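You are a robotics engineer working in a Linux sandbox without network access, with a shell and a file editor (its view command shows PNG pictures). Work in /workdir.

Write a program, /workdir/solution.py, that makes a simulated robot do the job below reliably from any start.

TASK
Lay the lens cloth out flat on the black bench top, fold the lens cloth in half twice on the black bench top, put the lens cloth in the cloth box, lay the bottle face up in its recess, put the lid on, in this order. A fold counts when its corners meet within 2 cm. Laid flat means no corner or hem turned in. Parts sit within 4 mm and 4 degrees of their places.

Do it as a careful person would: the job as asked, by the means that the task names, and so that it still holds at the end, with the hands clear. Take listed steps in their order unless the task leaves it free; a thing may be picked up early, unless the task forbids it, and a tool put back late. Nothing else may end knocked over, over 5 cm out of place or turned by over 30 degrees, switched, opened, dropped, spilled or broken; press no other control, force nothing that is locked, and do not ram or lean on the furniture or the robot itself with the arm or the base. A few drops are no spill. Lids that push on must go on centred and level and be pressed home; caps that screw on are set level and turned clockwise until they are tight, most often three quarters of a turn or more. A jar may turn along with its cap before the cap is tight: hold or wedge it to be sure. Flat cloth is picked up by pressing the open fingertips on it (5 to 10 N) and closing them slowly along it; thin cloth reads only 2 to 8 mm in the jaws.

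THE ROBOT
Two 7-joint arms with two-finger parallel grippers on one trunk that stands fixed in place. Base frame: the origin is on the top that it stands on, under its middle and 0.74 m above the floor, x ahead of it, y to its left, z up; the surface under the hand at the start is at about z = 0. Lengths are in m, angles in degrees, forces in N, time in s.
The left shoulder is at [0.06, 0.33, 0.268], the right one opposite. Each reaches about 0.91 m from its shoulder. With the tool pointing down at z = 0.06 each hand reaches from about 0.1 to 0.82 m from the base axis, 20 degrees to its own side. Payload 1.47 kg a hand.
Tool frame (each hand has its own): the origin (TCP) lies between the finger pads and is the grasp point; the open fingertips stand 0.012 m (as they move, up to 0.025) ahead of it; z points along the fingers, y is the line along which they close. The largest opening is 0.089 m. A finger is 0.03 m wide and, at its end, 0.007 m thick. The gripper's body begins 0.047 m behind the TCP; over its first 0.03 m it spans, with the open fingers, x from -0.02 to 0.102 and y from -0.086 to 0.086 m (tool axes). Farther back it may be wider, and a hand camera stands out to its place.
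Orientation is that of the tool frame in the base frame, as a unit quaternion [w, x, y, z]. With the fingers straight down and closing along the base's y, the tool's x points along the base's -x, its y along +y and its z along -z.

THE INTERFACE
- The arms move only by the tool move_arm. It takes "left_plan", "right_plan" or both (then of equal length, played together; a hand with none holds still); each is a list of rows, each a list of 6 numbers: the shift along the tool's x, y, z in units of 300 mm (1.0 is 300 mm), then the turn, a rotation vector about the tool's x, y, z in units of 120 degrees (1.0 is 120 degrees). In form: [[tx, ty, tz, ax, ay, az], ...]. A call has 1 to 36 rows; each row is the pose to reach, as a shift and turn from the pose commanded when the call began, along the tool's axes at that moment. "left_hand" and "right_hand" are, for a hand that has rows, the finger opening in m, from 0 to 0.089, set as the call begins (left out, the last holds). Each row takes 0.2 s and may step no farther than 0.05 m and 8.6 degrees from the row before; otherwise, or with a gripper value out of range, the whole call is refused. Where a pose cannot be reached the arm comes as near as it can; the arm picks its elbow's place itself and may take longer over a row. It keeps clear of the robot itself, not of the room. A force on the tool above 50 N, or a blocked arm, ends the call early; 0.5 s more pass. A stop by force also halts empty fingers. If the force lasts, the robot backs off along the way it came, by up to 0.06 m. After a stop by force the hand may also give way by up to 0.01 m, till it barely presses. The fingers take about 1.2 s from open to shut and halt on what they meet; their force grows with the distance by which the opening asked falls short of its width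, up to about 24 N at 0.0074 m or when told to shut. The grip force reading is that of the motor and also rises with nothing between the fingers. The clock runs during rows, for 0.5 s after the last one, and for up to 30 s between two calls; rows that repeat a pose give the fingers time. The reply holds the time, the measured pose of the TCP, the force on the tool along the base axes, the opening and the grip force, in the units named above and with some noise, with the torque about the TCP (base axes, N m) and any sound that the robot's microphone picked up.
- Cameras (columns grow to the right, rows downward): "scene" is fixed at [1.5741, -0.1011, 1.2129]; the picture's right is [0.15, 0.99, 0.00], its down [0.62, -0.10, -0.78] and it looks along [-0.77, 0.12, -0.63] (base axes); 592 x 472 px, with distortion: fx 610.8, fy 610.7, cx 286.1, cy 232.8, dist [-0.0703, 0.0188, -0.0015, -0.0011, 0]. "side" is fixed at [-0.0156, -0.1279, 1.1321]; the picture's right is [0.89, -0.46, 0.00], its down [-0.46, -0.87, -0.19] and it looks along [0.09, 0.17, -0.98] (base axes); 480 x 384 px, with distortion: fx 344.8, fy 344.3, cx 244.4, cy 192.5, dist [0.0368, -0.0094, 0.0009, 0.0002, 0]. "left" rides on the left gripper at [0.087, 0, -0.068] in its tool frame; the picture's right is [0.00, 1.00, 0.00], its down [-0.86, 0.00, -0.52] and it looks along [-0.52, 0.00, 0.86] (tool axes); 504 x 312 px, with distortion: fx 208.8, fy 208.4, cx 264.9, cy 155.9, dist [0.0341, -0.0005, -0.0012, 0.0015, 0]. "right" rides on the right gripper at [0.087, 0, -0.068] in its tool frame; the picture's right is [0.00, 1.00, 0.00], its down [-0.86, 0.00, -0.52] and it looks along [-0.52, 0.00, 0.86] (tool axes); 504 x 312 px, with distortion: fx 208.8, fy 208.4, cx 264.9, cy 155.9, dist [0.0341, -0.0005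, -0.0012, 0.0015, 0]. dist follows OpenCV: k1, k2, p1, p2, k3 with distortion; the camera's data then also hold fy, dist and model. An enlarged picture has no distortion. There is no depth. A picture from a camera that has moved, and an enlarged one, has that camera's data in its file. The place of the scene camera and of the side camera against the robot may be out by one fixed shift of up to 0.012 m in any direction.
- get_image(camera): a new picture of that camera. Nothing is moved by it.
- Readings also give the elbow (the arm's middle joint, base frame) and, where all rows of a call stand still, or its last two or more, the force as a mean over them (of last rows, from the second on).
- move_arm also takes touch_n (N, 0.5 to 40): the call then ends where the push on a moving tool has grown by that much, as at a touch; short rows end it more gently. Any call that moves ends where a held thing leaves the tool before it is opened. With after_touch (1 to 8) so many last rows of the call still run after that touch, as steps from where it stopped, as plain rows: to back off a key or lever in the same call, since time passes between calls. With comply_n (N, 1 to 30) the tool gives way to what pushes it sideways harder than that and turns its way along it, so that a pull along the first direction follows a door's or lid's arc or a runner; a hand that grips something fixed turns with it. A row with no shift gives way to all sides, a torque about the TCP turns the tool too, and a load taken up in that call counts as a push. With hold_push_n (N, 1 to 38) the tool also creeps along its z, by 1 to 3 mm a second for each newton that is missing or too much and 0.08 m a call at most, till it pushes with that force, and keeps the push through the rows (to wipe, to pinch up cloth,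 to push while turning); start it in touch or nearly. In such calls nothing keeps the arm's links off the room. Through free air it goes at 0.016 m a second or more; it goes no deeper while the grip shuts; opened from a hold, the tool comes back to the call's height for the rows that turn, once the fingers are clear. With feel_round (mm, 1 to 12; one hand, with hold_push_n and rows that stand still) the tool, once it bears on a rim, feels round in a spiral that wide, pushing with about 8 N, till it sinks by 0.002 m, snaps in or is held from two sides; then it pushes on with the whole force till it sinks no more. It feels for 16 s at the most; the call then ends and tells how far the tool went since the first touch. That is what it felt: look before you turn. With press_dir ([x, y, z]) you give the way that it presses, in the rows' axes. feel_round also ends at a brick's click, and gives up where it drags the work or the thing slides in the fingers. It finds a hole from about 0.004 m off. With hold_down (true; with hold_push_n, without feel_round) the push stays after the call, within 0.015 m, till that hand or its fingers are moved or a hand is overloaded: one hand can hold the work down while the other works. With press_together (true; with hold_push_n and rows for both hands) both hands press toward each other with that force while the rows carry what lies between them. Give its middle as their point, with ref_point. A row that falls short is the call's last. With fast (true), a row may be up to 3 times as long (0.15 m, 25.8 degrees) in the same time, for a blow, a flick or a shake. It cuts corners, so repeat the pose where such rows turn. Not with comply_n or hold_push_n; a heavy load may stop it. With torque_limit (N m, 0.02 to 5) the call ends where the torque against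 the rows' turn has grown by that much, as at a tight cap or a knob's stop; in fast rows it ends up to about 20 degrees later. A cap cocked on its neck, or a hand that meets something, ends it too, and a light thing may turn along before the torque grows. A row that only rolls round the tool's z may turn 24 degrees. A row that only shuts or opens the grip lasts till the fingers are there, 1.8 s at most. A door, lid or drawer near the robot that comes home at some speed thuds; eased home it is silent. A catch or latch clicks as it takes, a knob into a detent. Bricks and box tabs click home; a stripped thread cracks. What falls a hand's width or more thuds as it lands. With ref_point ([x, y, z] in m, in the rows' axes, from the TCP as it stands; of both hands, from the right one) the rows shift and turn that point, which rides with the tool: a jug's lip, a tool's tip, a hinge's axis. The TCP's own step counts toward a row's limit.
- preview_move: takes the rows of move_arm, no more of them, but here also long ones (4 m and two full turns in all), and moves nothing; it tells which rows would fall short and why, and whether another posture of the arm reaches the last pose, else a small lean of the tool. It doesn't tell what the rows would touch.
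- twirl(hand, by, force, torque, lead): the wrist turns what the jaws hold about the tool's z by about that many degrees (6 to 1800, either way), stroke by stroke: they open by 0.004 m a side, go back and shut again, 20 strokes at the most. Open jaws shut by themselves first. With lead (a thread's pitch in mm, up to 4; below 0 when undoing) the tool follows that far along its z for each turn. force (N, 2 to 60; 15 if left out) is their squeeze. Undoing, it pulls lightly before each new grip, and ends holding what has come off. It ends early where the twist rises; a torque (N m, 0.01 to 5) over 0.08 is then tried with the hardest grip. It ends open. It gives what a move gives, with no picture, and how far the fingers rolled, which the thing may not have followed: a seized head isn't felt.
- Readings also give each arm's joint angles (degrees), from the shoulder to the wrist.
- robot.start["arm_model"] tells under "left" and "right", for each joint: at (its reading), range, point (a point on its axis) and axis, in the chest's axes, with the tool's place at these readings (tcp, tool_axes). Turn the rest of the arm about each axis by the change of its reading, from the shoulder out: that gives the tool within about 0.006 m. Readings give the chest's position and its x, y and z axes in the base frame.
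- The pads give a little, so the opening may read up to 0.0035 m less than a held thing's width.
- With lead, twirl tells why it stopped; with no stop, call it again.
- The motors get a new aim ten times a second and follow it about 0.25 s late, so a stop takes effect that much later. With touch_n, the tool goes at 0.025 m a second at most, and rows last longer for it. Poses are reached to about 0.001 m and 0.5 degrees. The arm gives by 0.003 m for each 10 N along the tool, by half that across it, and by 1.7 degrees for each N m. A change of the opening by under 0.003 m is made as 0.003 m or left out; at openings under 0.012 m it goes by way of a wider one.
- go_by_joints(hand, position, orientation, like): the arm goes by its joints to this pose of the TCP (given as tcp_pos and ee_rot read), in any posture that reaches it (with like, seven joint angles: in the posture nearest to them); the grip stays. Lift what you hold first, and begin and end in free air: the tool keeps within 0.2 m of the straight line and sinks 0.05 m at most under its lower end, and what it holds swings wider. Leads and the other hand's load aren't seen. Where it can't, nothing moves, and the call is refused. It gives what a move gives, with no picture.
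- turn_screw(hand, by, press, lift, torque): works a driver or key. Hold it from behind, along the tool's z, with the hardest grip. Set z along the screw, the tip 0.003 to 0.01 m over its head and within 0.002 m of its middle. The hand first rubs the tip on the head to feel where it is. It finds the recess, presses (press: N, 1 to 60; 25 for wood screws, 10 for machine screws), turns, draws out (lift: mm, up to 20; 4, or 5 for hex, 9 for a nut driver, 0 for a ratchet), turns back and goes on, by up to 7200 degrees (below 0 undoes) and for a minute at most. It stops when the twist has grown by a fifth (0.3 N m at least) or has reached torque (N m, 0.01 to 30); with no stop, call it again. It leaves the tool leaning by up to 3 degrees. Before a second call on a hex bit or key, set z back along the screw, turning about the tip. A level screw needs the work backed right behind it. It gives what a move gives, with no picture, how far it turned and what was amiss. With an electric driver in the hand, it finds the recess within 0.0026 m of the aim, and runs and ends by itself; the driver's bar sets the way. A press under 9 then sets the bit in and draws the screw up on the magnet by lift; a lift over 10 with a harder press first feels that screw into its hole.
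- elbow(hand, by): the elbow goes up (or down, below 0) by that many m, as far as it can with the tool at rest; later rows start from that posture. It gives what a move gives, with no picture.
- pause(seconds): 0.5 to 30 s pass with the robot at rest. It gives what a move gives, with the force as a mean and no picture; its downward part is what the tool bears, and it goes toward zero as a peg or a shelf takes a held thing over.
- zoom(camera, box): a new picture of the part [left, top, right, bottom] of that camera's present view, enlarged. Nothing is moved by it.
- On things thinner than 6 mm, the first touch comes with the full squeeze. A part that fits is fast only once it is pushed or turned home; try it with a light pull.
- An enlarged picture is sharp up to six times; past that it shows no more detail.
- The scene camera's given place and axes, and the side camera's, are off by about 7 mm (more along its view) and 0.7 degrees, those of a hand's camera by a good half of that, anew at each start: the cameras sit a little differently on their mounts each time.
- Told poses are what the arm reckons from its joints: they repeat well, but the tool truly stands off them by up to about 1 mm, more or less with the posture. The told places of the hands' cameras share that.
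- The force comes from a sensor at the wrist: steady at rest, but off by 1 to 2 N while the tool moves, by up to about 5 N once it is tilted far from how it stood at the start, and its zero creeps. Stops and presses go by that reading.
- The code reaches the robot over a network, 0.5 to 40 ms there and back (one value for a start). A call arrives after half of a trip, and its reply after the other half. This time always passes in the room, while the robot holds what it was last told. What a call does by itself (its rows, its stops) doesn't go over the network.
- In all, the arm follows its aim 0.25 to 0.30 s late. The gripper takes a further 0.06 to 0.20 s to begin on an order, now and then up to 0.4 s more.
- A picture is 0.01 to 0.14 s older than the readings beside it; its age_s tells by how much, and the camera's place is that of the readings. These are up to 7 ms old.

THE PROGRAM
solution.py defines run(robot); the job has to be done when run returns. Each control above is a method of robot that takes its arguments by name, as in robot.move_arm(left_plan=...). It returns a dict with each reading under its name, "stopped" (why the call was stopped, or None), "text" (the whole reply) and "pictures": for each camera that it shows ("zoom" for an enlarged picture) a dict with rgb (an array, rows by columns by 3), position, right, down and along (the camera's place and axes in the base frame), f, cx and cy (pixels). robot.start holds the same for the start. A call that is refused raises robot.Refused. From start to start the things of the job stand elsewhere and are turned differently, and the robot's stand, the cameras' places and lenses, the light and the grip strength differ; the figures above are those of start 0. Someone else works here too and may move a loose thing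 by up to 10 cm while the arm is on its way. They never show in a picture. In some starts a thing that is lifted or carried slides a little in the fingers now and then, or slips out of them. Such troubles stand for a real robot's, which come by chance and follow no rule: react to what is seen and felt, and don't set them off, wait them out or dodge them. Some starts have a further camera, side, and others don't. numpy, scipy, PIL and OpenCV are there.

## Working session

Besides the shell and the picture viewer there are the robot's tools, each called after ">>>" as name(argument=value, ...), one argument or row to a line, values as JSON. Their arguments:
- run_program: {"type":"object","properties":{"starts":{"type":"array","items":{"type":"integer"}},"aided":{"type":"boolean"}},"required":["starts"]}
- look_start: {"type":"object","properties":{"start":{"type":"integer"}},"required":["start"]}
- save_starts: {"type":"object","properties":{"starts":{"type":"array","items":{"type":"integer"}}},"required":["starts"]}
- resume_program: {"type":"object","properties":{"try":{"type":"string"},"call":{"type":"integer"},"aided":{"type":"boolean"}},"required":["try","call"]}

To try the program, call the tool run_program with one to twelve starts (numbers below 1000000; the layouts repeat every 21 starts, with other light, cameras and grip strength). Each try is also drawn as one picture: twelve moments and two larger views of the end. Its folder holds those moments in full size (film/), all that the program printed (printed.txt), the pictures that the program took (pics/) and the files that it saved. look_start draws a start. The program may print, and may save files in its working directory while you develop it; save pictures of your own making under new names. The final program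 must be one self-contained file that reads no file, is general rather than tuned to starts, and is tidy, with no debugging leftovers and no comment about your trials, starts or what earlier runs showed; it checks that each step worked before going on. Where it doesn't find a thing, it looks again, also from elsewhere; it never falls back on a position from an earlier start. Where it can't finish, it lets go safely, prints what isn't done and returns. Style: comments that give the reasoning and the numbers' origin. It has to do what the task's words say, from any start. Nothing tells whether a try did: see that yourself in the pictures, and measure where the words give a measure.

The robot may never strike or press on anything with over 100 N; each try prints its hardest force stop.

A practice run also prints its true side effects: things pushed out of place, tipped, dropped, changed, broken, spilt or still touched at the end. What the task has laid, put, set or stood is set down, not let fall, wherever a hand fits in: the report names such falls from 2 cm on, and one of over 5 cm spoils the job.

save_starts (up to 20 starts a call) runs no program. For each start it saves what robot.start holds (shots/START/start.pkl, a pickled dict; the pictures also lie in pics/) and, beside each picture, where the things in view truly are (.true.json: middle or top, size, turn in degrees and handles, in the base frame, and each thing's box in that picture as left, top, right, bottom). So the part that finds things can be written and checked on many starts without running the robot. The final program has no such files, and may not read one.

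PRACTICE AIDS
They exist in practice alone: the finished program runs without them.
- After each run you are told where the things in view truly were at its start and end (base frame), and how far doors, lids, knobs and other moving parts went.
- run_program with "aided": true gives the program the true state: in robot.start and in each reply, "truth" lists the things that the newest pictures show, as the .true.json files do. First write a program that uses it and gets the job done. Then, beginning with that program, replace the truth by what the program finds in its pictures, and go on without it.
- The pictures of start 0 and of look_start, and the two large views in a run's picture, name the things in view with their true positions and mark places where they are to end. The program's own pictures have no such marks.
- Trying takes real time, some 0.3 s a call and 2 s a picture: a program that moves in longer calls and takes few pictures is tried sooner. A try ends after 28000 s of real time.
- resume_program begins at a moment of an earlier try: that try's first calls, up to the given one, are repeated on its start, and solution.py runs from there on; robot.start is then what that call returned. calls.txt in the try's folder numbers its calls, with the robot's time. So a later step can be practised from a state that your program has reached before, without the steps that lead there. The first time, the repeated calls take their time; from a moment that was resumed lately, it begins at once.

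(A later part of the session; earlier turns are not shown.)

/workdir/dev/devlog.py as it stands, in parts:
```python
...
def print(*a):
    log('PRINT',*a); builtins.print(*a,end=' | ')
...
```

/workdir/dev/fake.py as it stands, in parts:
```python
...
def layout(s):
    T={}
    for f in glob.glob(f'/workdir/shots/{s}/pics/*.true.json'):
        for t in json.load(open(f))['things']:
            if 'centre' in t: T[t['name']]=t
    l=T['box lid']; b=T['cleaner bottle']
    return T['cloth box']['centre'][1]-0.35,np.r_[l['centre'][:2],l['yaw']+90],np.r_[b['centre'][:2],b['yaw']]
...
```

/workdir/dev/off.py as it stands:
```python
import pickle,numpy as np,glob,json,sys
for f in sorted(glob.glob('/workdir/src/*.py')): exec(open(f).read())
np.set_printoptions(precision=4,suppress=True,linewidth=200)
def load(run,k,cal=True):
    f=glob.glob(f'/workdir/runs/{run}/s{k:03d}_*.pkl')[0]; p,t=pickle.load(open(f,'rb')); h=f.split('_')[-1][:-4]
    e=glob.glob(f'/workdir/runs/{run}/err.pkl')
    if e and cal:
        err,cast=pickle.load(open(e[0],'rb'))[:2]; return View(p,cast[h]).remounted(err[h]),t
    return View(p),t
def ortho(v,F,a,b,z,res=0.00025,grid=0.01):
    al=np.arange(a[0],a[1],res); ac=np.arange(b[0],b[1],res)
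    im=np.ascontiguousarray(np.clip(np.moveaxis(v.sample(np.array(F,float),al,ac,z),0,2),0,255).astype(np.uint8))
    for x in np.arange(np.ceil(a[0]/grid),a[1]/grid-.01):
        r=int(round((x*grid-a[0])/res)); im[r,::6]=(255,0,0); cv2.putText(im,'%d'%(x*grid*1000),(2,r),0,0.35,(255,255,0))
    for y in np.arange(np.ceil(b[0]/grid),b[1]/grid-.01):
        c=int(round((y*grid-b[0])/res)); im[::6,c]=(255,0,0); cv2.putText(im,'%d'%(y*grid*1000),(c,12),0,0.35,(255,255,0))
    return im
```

View /tmp/m.png

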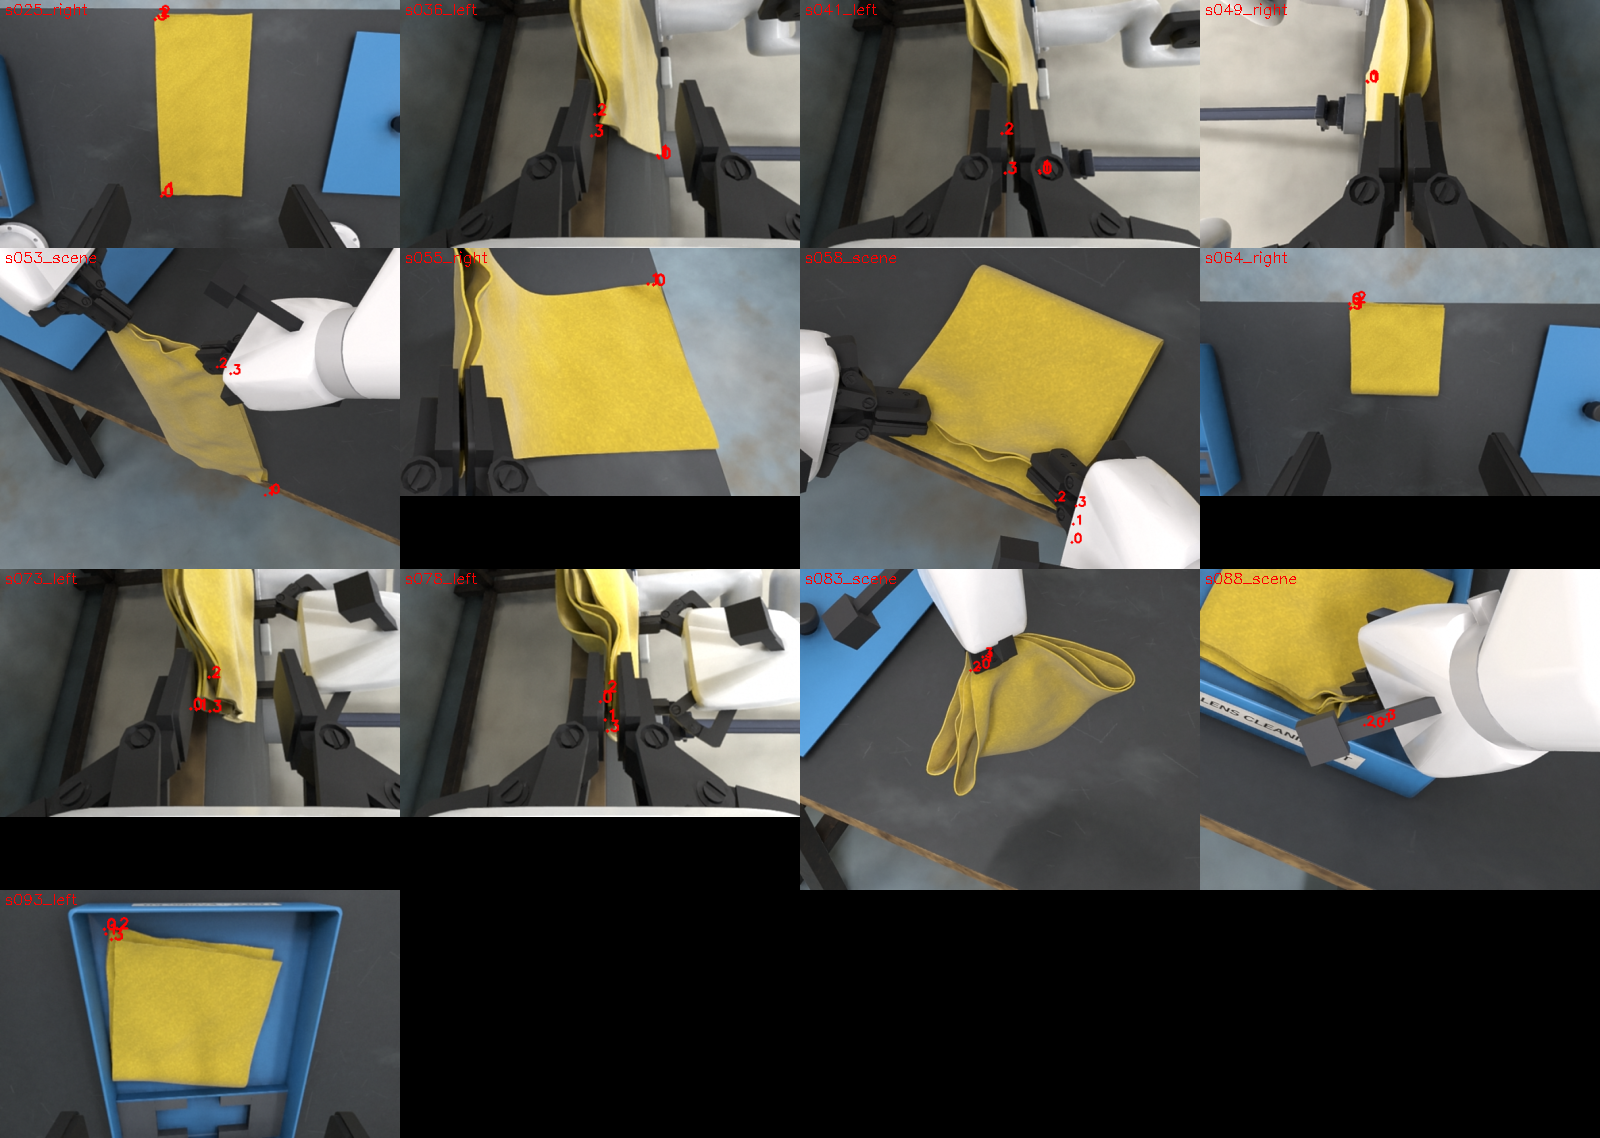

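```bash
cd /workdir && cat > dev/t14.py <<'E'
import pickle,glob,numpy as np,json,os
for d in sorted(glob.glob('runs/0[0-2]*')):
    prev={}
    for f in sorted(glob.glob(d+'/s*.pkl')):
        try: p,t=pickle.load(open(f,'rb'))
        except Exception: continue
        for n,v in t.items():
            if n in ('cloth box','box lid','cleaner bottle'):
                c=np.array(v['centre'][:2])
                if n in prev and np.linalg.norm(c-prev[n])>0.01: print(d[5:],os.path.basename(f)[:4],n,prev[n],c,v['yaw'])
                prev[n]=c
exec(open('dev/fake.py').read())
for s in range(21):
    yb,l,b=layout(s); print(s,round(yb,2),l.round(2),b.round(2))
E
python3 dev/t14.py 2>&1 | tail -60; grep -l -i "goal" shots/2/pics/*.json; head -c 600 start0/pics/000_scene.json
```

```text
013_start5 s04_ box lid [ 0.344 -0.381] [ 0.335 -0.286] -168.0
024_start20 s120 cloth box [0.305 0.18 ] [0.299 0.192] 86.0
024_start20 s187 cloth box [0.299 0.192] [0.293 0.205] 81.0
024_start5 s180 cleaner bottle [ 0.127 -0.17 ] [ 0.115 -0.181] -157.0
029_start16 s046 cleaner bottle [ 0.132 -0.2  ] [ 0.062 -0.169] -144.0
029_start6 s047 cleaner bottle [ 0.152 -0.027] [ 0.098 -0.112] -100.0
0 0.13 [  0.35  -0.17 255.  ] [ 0.1  -0.17 38.  ]
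1 0.03 [  0.33  -0.35 -71.  ] [   0.04   -0.15 -133.  ]
2 0.03 [  0.33  -0.41 177.  ] [  0.02  -0.21 -93.  ]
3 -0.17 [  0.37  -0.49 -82.  ] [  0.11  -0.57 136.  ]
4 0.18 [  0.32  -0.2  -84.  ] [  0.11  -0.09 126.  ]
5 0.03 [  0.34  -0.38 -78.  ] [   0.13   -0.17 -157.  ]
6 0.18 [  0.38  -0.14 269.  ] [  0.15  -0.03 -43.  ]
7 -0.17 [  0.35  -0.54 108.  ] [  0.08  -0.57 -36.  ]
8 0.03 [ 0.3  -0.29 91.  ] [  0.03  -0.19 150.  ]
9 -0.07 [  0.37  -0.33 103.  ] [  0.18  -0.52 -88.  ]
10 -0.17 [ 0.29 -0.51 90.  ] [ -0.01  -0.49 101.  ]
11 0.08 [  0.37  -0.26 267.  ] [  0.2   -0.24 -91.  ]
12 0.13 [  0.35  -0.14 -86.  ] [  0.12  -0.16 -64.  ]
13 -0.07 [  0.38  -0.44 100.  ] [  0.16  -0.48 -74.  ]
14 0.03 [  0.34  -0.34 -88.  ] [  0.07  -0.17 -77.  ]
15 -0.17 [ 0.3  -0.51 94.  ] [ 0.08 -0.56 59.  ]
16 0.03 [  0.34  -0.24 266.  ] [   0.13   -0.2  -172.  ]
17 0.13 [  0.29  -0.15 -83.  ] [ 0.   -0.14 74.  ]
18 -0.17 [  0.33  -0.58 246.  ] [   0.12   -0.55 -118.  ]
19 0.03 [  0.28  -0.42 180.  ] [   0.08   -0.13 -148.  ]
20 -0.17 [  0.33  -0.6  200.  ] [  0.05  -0.57 157.  ]
{"position": [1.5741, -0.1011, 1.2129], "right": [0.1545, 0.988, 0.0], "down": [0.6177, -0.0966, -0.7804], "along": [-0.771, 0.1206, -0.6253], "f": 610.8, "cx": 286.1, "cy": 232.8, "fy": 610.7, "dist": [-0.0703, 0.0188, -0.0015, -0.0011, 0], "model": "radial", "age_s": 0.093}
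```

```bash
cd /workdir && ls && wc -l src/*.py && cat mk.sh && cat src/00*.py 2>/dev/null; cat src/10_geometry.py src/20_arm.py
```

```text
dev
mk.sh
pics
runs
shots
solution.py
src
src_v1
start0
tmp
  117 src/10_geometry.py
  338 src/20_arm.py
  288 src/30_sight.py
   59 src/40_cloth.py
  111 src/50_rigid.py
  300 src/60_job.py
  151 src/70_fold.py
 1364 total
#!/bin/bash
cat src/*.py > solution.py
[ -n "$1" ] && cat dev/devlog.py $1 >> solution.py
if [ -n "$2" ]; then python3 - >> solution.py <<P
import pickle,numpy as np
e,c,t=pickle.load(open('runs/$2/err.pkl','rb'))
f=lambda d:{k:np.array(v).tolist() for k,v in d.items()}
print('STATE=',(f(e),f(c),[np.array(x).tolist() for x in t]))
P
fi
python3 -c "import ast;ast.parse(open('solution.py').read())"
import copy
from collections import namedtuple
from itertools import permutations

import cv2
import numpy as np
from scipy.ndimage import gaussian_filter1d, minimum_filter1d
from scipy.optimize import least_squares
from scipy.spatial.transform import Rotation as Rot

HANDS = ("left", "right")
SIDE = {"left": 1, "right": -1}
TIPS_DOWN = 0.026  # how far the ends of the shut fingers stand ahead of the TCP


class Trouble(Exception):
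    """A step did not go as meant; the caller looks again and starts it anew."""


class Slip(Trouble):
    """A held thing has left the fingers."""


# ----------------------------------------------------------------- geometry
def unit(v):
    v = np.asarray(v, float)
    return v / max(np.linalg.norm(v), 1e-12)


def dist(a, b):
    return float(np.linalg.norm(np.subtract(a, b)))


def towards(deg):
    return np.array([np.cos(np.radians(deg)), np.sin(np.radians(deg))])


def bearing(v):
    return float(np.degrees(np.arctan2(v[1], v[0])))


def wrap(deg, period=360):
    return (deg + period / 2) % period - period / 2


def left_of(v):
    return np.array([-v[1], v[0]])


def other(hand):
    return "left" if hand == "right" else "right"


def pose(xy, z, yaw=0.0, lean=(0.0, 0.0)):
    """A hand pose [x, y, z, yaw, lean x, lean y]. The fingers point down, the camera
    (tool +x) stands out towards yaw, and the wrist leans by |lean| degrees along lean.
    Unlike quaternions these numbers can be blended without crossing the wrist's stop."""
    return np.array([xy[0], xy[1], z, yaw, lean[0], lean[1]], float)


def tilts(leans):
    """The rotation that makes an upright hand lean so; for one lean or an array of them."""
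    return Rot.from_rotvec(leans @ np.array([[0, 1, 0], [-1, 0, 0]]), degrees=True)


def rotation(q):
    return tilts(q[4:]) * Rot.from_euler("xz", [180, q[3]], degrees=True)


def pose_of(position, rot):
    up = -rot.apply([0, 0, 1])
    lean = unit(up[:2]) * np.degrees(np.arctan2(np.hypot(up[0], up[1]), up[2]))
    upright = tilts(-lean) * rot
    return np.r_[position, bearing(upright.apply([1, 0, 0])), lean]


def tip_pose(xy, z, yaw, lean=(0.0, 0.0)):
    """The pose that puts the ends of the shut fingers there."""
    q = pose(xy, z, yaw, lean)
    q[:3] -= rotation(q).apply([0, 0, TIPS_DOWN])
    return q


def raised(q, z):
    return np.r_[q[:2], z, q[3:]]


def shifted(q, by):
    return np.r_[q[:2] + by, q[2:]]


def moved(q, old, new):
    """The pose q, taken along with a thing from one frame (x, y, yaw) to another."""
    turn = new[2] - old[2]
    spin = np.c_[towards(turn), towards(turn + 90)]
    return np.r_[new[:2] + spin @ (q[:2] - old[:2]), q[2], q[3] + turn, spin @ q[4:]]


def outside(points, frame, length, width, rounding=0.0):
    """How far points lie outside a rectangle with that frame (x, y, yaw); below 0 inside."""
    local = np.abs((points - frame[:2]) @ np.c_[towards(frame[2]), towards(frame[2] + 90)])
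    over = local - np.array([length, width]) / 2 + rounding
    return np.linalg.norm(np.maximum(over, 0), axis=1) + np.minimum(over.max(axis=1), 0) - rounding


def corners_of(frame, length, width):
    along, across = towards(frame[2]) * length / 2, towards(frame[2] + 90) * width / 2
    return frame[:2] + np.array([along + across, -along + across, -along - across, along - across])


def apart(frame, size, other_frame, other_size):
    """How far the edge of one rectangle stays outside another."""
    ring = corners_of(frame, *size[:2])
    edge = np.vstack([np.linspace(ring[i - 1], ring[i], 15) for i in range(4)])
    return outside(edge, other_frame, *other_size[:2]).min()


# --------------------------------------------------------------------- arms
# The wall stands right behind the bench, whose back edge is at x = -0.18; the robot's
# pole stands on the origin.
WALL_X = -0.17
BENCH_FRONT = 0.515
POLE_RADIUS = 0.04
ARM_GAP = 0.012
# The hand as balls (x, y, z, radius in the tool frame): fingers, linkage, body, wrist, camera.
HAND_BALLS = np.array([[0, 0, 0, .03], [0, .04, -.055, .035], [0, -.04, -.055, .035],
                       [0, 0, -.10, .058], [0, 0, -.17, .048], [0, 0, -.247, .052],
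                       [.087, 0, -.068, .028]])
CAMERA = np.array([0.087, 0, -0.068])  # the hand camera in the tool frame, and its right, down, along
CAMERA_AXES = np.array([[0, 1, 0], [-0.857, 0, -0.516], [-0.516, 0, 0.857]])
# How far the upper arm may lean back, in degrees. The first that clears the wall is used.
BACK_LIMITS = (28, 20, 40, 12, 4)
LEANS = np.array([(x, y) for x in range(-42, 43, 3) for y in range(-42, 43, 3) if np.hypot(x, y) <= 42], float)
PARK = {h: pose((0.42, 0.45 * SIDE[h]), 0.26) for h in HANDS}


def touch_height(q, opening):
    """The TCP's height at which the lowest corner of a fingertip meets the bench."""
    corners = [[x, y * (opening / 2 + 0.005), 0.026] for x in (-0.012, 0.012) for y in (-1, 1)]
    return -rotation(q).apply(corners)[:, 2].min()


def gap_between(a, b):
    """The least gap between two sets of balls."""
    return (np.linalg.norm(a[:, None, :3] - b[None, :, :3], axis=2) - a[:, None, 3] - b[None, :, 3]).min()


class Arm:
    """One arm's kinematics. The controller keeps the arms neither off the wall nor safely
    off each other, so every move is played through on this model first."""

    def __init__(self, hand, model, chest):
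        self.hand = hand
        self.at = np.array(model["at"])
        self.limits = np.array(model["range"])
        self.points = np.array(model["point"]) + chest
        self.axes = np.array([unit(a) for a in model["axis"]])
        self.tcp = np.array(model["tcp"]) + chest
        self.tool = np.array(model["tool_axes"]).T
        self.shoulder = self.points[0]
        self.upper = dist(self.points[3], self.points[1])
        self.fore = dist(self.points[4], self.points[3])
        self.hand_length = (self.tcp - self.points[5]) @ self.tool[:, 2]
        self.wrist_offset = dist(self.tcp - self.hand_length * self.tool[:, 2], self.points[5])
        # the elbow joint sits beside the upper arm's axis, by this angle
        self.elbow_skew = np.degrees(np.arctan2(dist(self.points[3], self.points[2]),
                                                dist(self.points[2], self.points[1])))

    def forward(self, joints):
        turns = Rot.from_rotvec(self.axes * np.radians(joints - self.at)[:, None]).as_matrix()
        rot, shift, points, axes = np.eye(3), np.zeros(3), [], []
        for point, axis, turn in zip(self.points, self.axes, turns):
            points.append(rot @ point + shift)
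            axes.append(rot @ axis)
            shift = shift + rot @ (point - turn @ point)
            rot = rot @ turn
        return rot @ self.tcp + shift, rot @ self.tool, np.array(points), np.array(axes)

    def follow(self, joints, q):
        """The joints after a short step to q: the controller takes the least joint motion."""
        goal = rotation(q).as_matrix()
        for _ in range(3):
            tcp, rot, points, axes = self.forward(joints)
            miss = np.r_[q[:3] - tcp, Rot.from_matrix(goal @ rot.T).as_rotvec()]
            jac = np.vstack([np.cross(axes, tcp - points).T, axes.T])
            joints = joints + np.degrees(jac.T @ np.linalg.solve(jac @ jac.T + 1e-5 * np.eye(6), miss))
        return joints

    def posture(self, q):
        """The joints for q with the elbow up and the wrist unwound."""
        joints = np.array([-SIDE[self.hand] * self.heading(q), -10, 0, 115, 0, 70, 0])
        tcp, rot = self.forward(joints)[:2]
        start, goal = pose_of(tcp, Rot.from_matrix(rot)), np.r_[q[:3], self.yaw_near(q, q[3]), q[4:]]
        start[3] = self.yaw_near(start, start[3])
        for t in np.linspace(0.2, 1, 5):
            joints = self.follow(joints, start + (goal - start) * t)
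        return joints

    def balls(self, joints):
        """Column, upper arm, elbow housings, forearm and hand, as balls."""
        tcp, rot, points, axes = self.forward(joints)
        top, elbow, wrist = points[2], points[3], points[4]
        arm = ([np.r_[self.shoulder - [0, 0, z], .07] for z in (0, .08, .16, .24)]
               + [np.r_[self.shoulder + (top - self.shoulder) * t, .06] for t in (.33, .67, 1)]
               + [np.r_[elbow + side * axes[3], .055] for side in (-.06, .06)]
               + [np.r_[elbow + (wrist - elbow) * t, .06] for t in (.2, .4, .6, .8, 1)])
        return np.vstack([arm, np.c_[tcp + HAND_BALLS[:, :3] @ rot.T, HAND_BALLS[:, 3]]])

    def room(self, joints):
        """The arm's gap to the wall and the pole, the hand's to the arm's own column, and the
        wrist's and the camera's to the bench."""
        balls = self.balls(joints)
        gaps = np.minimum(balls[:, 0] - WALL_X, np.hypot(balls[:, 0], balls[:, 1]) - POLE_RADIUS) - balls[:, 3]
        above = np.hypot(np.maximum(balls[-3:, 0] - BENCH_FRONT, 0), np.maximum(balls[-3:, 2], 0)) - balls[-3:, 3]
        return min(gaps.min(), gap_between(balls[:4], balls[-len(HAND_BALLS):]), above.min())

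    def heading(self, xy):
        return bearing(np.asarray(xy)[:2] - self.shoulder[:2])

    def radius(self, xy):
        return dist(np.asarray(xy)[:2], self.shoulder[:2])

    def yaw_near(self, xy, yaw, period=360):
        """The wrist is at mid-range with the camera pointing away from the shoulder."""
        return self.heading(xy) + wrap(yaw - self.heading(xy), period)

    def strain(self, tcp, leans, back_limit=BACK_LIMITS[0]):
        """How far the arm is from an easy posture with each of these leans (0: easy): it must
        be neither stretched, nor folded shut (the elbow's stop is at a span of 0.134), nor
        lean far back, unless it faces sideways, where the wall is not behind it."""
        up = tilts(leans).apply([0, 0, 1])
        flange = tcp + self.hand_length * up - self.shoulder
        out = flange * [1, 1, 0]
        across = out - np.sum(up * out, axis=1)[:, None] * up
        wrist = flange - self.wrist_offset * across / np.linalg.norm(across, axis=1)[:, None]
        span = np.linalg.norm(wrist, axis=1)
        ahead = np.sum(wrist * out, axis=1) / np.linalg.norm(out, axis=1)
        opening = np.arccos(np.clip((self.upper ** 2 + span ** 2 - self.fore ** 2) / (2 * self.upper * span), -1, 1))
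        back = np.degrees(np.arctan2(wrist[:, 2], ahead) + opening) - 90 + self.elbow_skew
        back -= 0.5 * np.maximum(np.abs(np.degrees(np.arctan2(out[:, 1], out[:, 0]))) - 40, 0)
        return (np.maximum(span - (self.upper + self.fore - 0.022), 0) + np.maximum(0.146 - span, 0)
                + np.maximum(back - back_limit, 0) * 0.005)

    def eased(self, q, back_limit=BACK_LIMITS[0]):
        """q with the least further lean, to or from the shoulder, that makes it an easy pose."""
        extra = np.array(sorted(np.arange(-50, 50.5, 0.5), key=abs))
        leans = q[4:] + extra[:, None] * towards(self.heading(q))
        return np.r_[q[:4], leans[np.argmin(self.strain(q[:3], leans, back_limit))]]


class Arms:
    """Checked motion of both arms."""

    def __init__(self, robot):
        self.robot = robot
        self.now = robot.start
        chest = np.array(robot.start["chest position"])
        self.arm = {h: Arm(h, robot.start["arm_model"][h], chest) for h in HANDS}
        self.things = {}  # {thing: frame} of what the hands must keep clear of

    def frame(self, hand):
        w, x, y, z = self.now[hand + "_ee_rot"]
        return np.array(self.now[hand + "_tcp_pos"]), Rot.from_quat([x, y, z, w])

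    def at(self, hand):
        q = pose_of(*self.frame(hand))
        q[3] = self.arm[hand].yaw_near(q, q[3])
        return q

    def joints(self, hand):
        return np.array(self.now[hand + "_joint angles"], float)

    def opening(self, hand):
        return self.now[hand + "_gripper_width"]

    def _rows(self, ways, step, turn, back_limit):
        """Poses, one per row, along the straight ways of one or both hands, in step."""
        fine = {h: [self.at(h)] for h in ways}
        for leg in zip(*ways.values()):
            goals = {h: np.r_[q[:3], self.arm[h].yaw_near(q, q[3]), q[4:]] for h, q in zip(ways, leg)}
            starts = {h: fine[h][-1] for h in ways}
            count = max(max(dist(goals[h][:3], starts[h][:3]) / step, dist(goals[h][3:], starts[h][3:]) / turn)
                        for h in ways)
            count = max(1, int(np.ceil(count)))
            for h in ways:
                fine[h] += [starts[h] + (goals[h] - starts[h]) * (i + 1) / count for i in range(count)]
        if back_limit is None:
            return {h: fine[h][1:] for h in ways}
        fine = {h: fine[h][:1] + [self.arm[h].eased(q, back_limit) for q in fine[h][1:]] for h in ways}
        rows = {h: [] for h in ways}
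        for i in range(1, len(next(iter(fine.values())))):
            parts = max(1, int(np.ceil(max(dist(fine[h][i][3:], fine[h][i - 1][3:]) for h in ways) / turn - 1e-6)))
            for h in ways:
                rows[h] += [fine[h][i - 1] + (fine[h][i] - fine[h][i - 1]) * (k + 1) / parts for k in range(parts)]
        return rows

    def gap(self, joints):
        """The gap between the arms with these joints; an arm that is not named stays as it is."""
        return gap_between(*(self.arm[h].balls(joints[h] if h in joints else self.joints(h)) for h in HANDS))

    def room(self, hand, joints):
        """The arm's gap to all that stands about."""
        balls = self.arm[hand].balls(joints)[-len(HAND_BALLS):]
        gaps = [np.hypot(np.maximum(outside(balls[:, :2], frame, *thing.size[:2]), 0),
                         np.maximum(balls[:, 2] - thing.size[2], 0)) - balls[:, 3] for thing, frame in self.things.items()]
        return np.r_[(self.arm[hand].room(joints), *gaps)].min()

    def _objection(self, course):
        """What speaks against this course ({hand: joints} for each moment), or None. A move out
        of a tight place is fine as long as it makes nothing worse."""
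        least_gap = min(ARM_GAP, self.gap({}) - 0.002)
        least_room = {h: min(0, self.room(h, self.joints(h)) - 0.003) for h in HANDS}
        for joints in course:
            for h, angles in joints.items():
                arm = self.arm[h]
                if (angles < arm.limits[:, 0] - 3).any() or (angles > arm.limits[:, 1] + 3).any():
                    return f"the {h} arm cannot reach that way"
                if self.room(h, angles) < least_room[h]:
                    return f"the {h} arm has no room that way"
            if self.gap(joints) < least_gap:
                return "the arms would meet"
        return None

    def _course(self, rows):
        joints = {h: self.joints(h) for h in rows}
        for row in zip(*rows.values()):
            joints = {h: self.arm[h].follow(joints[h], q) for h, q in zip(rows, row)}
            yield joints

    def _play(self, rows, options):
        plans = {}
        for h in rows:
            origin, rot = self.frame(h)
            plans[h + "_plan"] = [[*(rot.inv().apply(q[:3] - origin) / 0.3),
                                   *((rot.inv() * rotation(q)).as_rotvec(degrees=True) / 120)] for q in rows[h]]
        self.now = self.robot.move_arm(**plans, **options)
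        stopped = self.now["stopped"]
        if stopped and "held thing" in stopped:
            raise Slip(stopped)
        if stopped and "as much as was asked" not in stopped:
            raise Trouble(stopped)
        if not stopped and "out of reach" in self.now["text"]:
            for h in rows:
                if dist(self.at(h)[:3], rows[h][-1][:3]) > 0.008:
                    raise Trouble(f"the {h} hand fell short of its goal")
        return bool(stopped)

    def move(self, ways, grip=None, step=0.045, fast=False, exact=False, rest=0, **options):
        """Moves the hands through their waypoints ({hand: pose or list of poses}).
        exact: no lean is added to spare the arm. rest: so many further rows stand still at the
        end. Returns whether a touch that was asked for ended the move."""
        ways = {h: np.atleast_2d(way) for h, way in ways.items()}
        # a row may step 0.05 m and 8.6 degrees, a fast row three times that
        step, turn = (0.10, 20) if fast else (step, 7.5)
        for back_limit in (None,) if exact else BACK_LIMITS:
            rows = self._rows(ways, step, turn, back_limit)
            objection = self._objection(self._course(rows))
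            if objection is None:
                break
        else:
            raise Trouble(objection)
        rows = {h: r + r[-1:] * rest for h, r in rows.items()}
        if fast:
            options["fast"] = True
        if grip is not None:
            options.update({h + "_hand": grip for h in ways})
        for first in range(0, len(next(iter(rows.values()))), 36):
            if self._play({h: r[first:first + 36] for h, r in rows.items()}, options):
                return True
        return False

    def grip(self, hands, opening, **options):
        self.move({h: self.at(h) for h in hands}, grip=opening, exact=True, **options)

    def rise(self, hands, z, **options):
        if any(self.at(h)[2] < z - 0.003 for h in hands):
            self.move({h: raised(self.at(h), max(z, self.at(h)[2])) for h in hands}, **options)

    def hop(self, hand, q):
        """Takes a free hand to q by its joints. That swings it round its shoulder, and undoes the
        drift of elbow and wrist that straight moves bring. If the direct way is barred, it goes by
        way of a pose farther out."""
        self.rise([hand], 0.10, fast=True)
        arm, goal = self.arm[hand], self.arm[hand].posture(q)
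        detours = [pose(arm.shoulder[:2] + 0.36 * towards(heading), z, heading)
                   for heading in sorted((-65, -35, 0, 35, 65), key=lambda h: abs(h - arm.heading(q))) for z in (0.16, 0.3)]
        objection, refusals = None, 0
        for way in [[]] + [[detour] for detour in detours]:
            stops = [self.joints(hand)] + [arm.posture(via) for via in way] + [goal]
            course = np.vstack([np.linspace(a, b, 2 + int(np.abs(b - a).max() / 8))[1:] for a, b in zip(stops, stops[1:])])
            if min(arm.forward(joints)[0][2] for joints in course) < min(q[2], 0.10) - 0.015:
                continue
            objection = self._objection({hand: joints} for joints in course)
            if objection is None:
                objection = self._by_joints(hand, way + [q], stops[1:])
                if objection is None:
                    return
                refusals += 1
                if refusals == 2:
                    break
        raise Trouble(objection or f"the {hand} hand would sweep the bench")

    def _by_joints(self, hand, way, postures):
        """Returns the controller's objection, if it has one."""
        for q, joints in zip(way, postures):
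            x, y, z, w = rotation(q).as_quat()
            try:
                self.now = self.robot.go_by_joints(hand=hand, position=list(q[:3]), orientation=[w, x, y, z], like=list(joints))
            except self.robot.Refused as refusal:
                return str(refusal)
            if self.now["stopped"]:
                raise Trouble(self.now["stopped"])
        return None

    def park(self, *hands):
        for hand in hands:
            if dist(self.at(hand)[:3], PARK[hand][:3]) > 0.02:
                self.hop(hand, PARK[hand])

    def suits(self, hand, q):
        """Whether that pose is easy for the arm and leaves it room."""
        arm = self.arm[hand]
        if arm.strain(q[:3], q[None, 4:])[0] > 0 or abs(wrap(q[3] - arm.heading(q))) > 150:
            return False
        joints = arm.posture(q)
        return self.room(hand, joints) > 0.008 and self.gap({hand: joints}) > ARM_GAP + 0.008

    def _cheapest(self, hand, poses, costs):
        easy = np.flatnonzero(self.arm[hand].strain(poses[:, :3], poses[:, 4:]) == 0)
        for i in easy[np.argsort(costs[easy])][:300]:
            if self.suits(hand, poses[i]):
                return poses[i]
        raise Trouble(f"the {hand} hand has no room at {np.round(poses[:, :2].mean(axis=0), 2)}")

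    def grasp_pose(self, hand, xy, z, yaw):
        """A pose for closing the fingers there. If the hand has to lean, it does so mainly about
        the line of closing, so that both fingertips stay at one height."""
        poses = np.array([pose(xy, z, self.arm[hand].yaw_near(xy, yaw), lean) for lean in LEANS])
        return self._cheapest(hand, poses, np.hypot(LEANS @ towards(yaw), 4 * LEANS @ towards(yaw + 90)))

    def view_pose(self, hand, xy, height, yaws):
        """A pose whose camera, at that height, looks steeply down at xy. The fingers fill the
        picture's lower part, so xy is put 9 degrees above its middle: 22 off the tool's axis."""
        poses, costs = [], []
        leans = LEANS[(LEANS % 6 == 0).all(axis=1)]
        for rank, yaw in enumerate(yaws):
            rots = tilts(leans) * rotation(pose(xy, 0, yaw))
            rays = rots.apply([-np.sin(np.radians(22)), 0, np.cos(np.radians(22))])
            tcps = np.r_[xy, 0] + rays * height / rays[:, 2:] - rots.apply(CAMERA)
            slant = np.degrees(np.arccos(-rays[:, 2]))
            poses.append(np.c_[tcps, np.full(len(leans), yaw), leans][slant < 55])
            costs.append((slant + 0.7 * np.linalg.norm(leans, axis=1) + 4 * rank)[slant < 55])
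        return self._cheapest(hand, np.vstack(poses), np.concatenate(costs))
```

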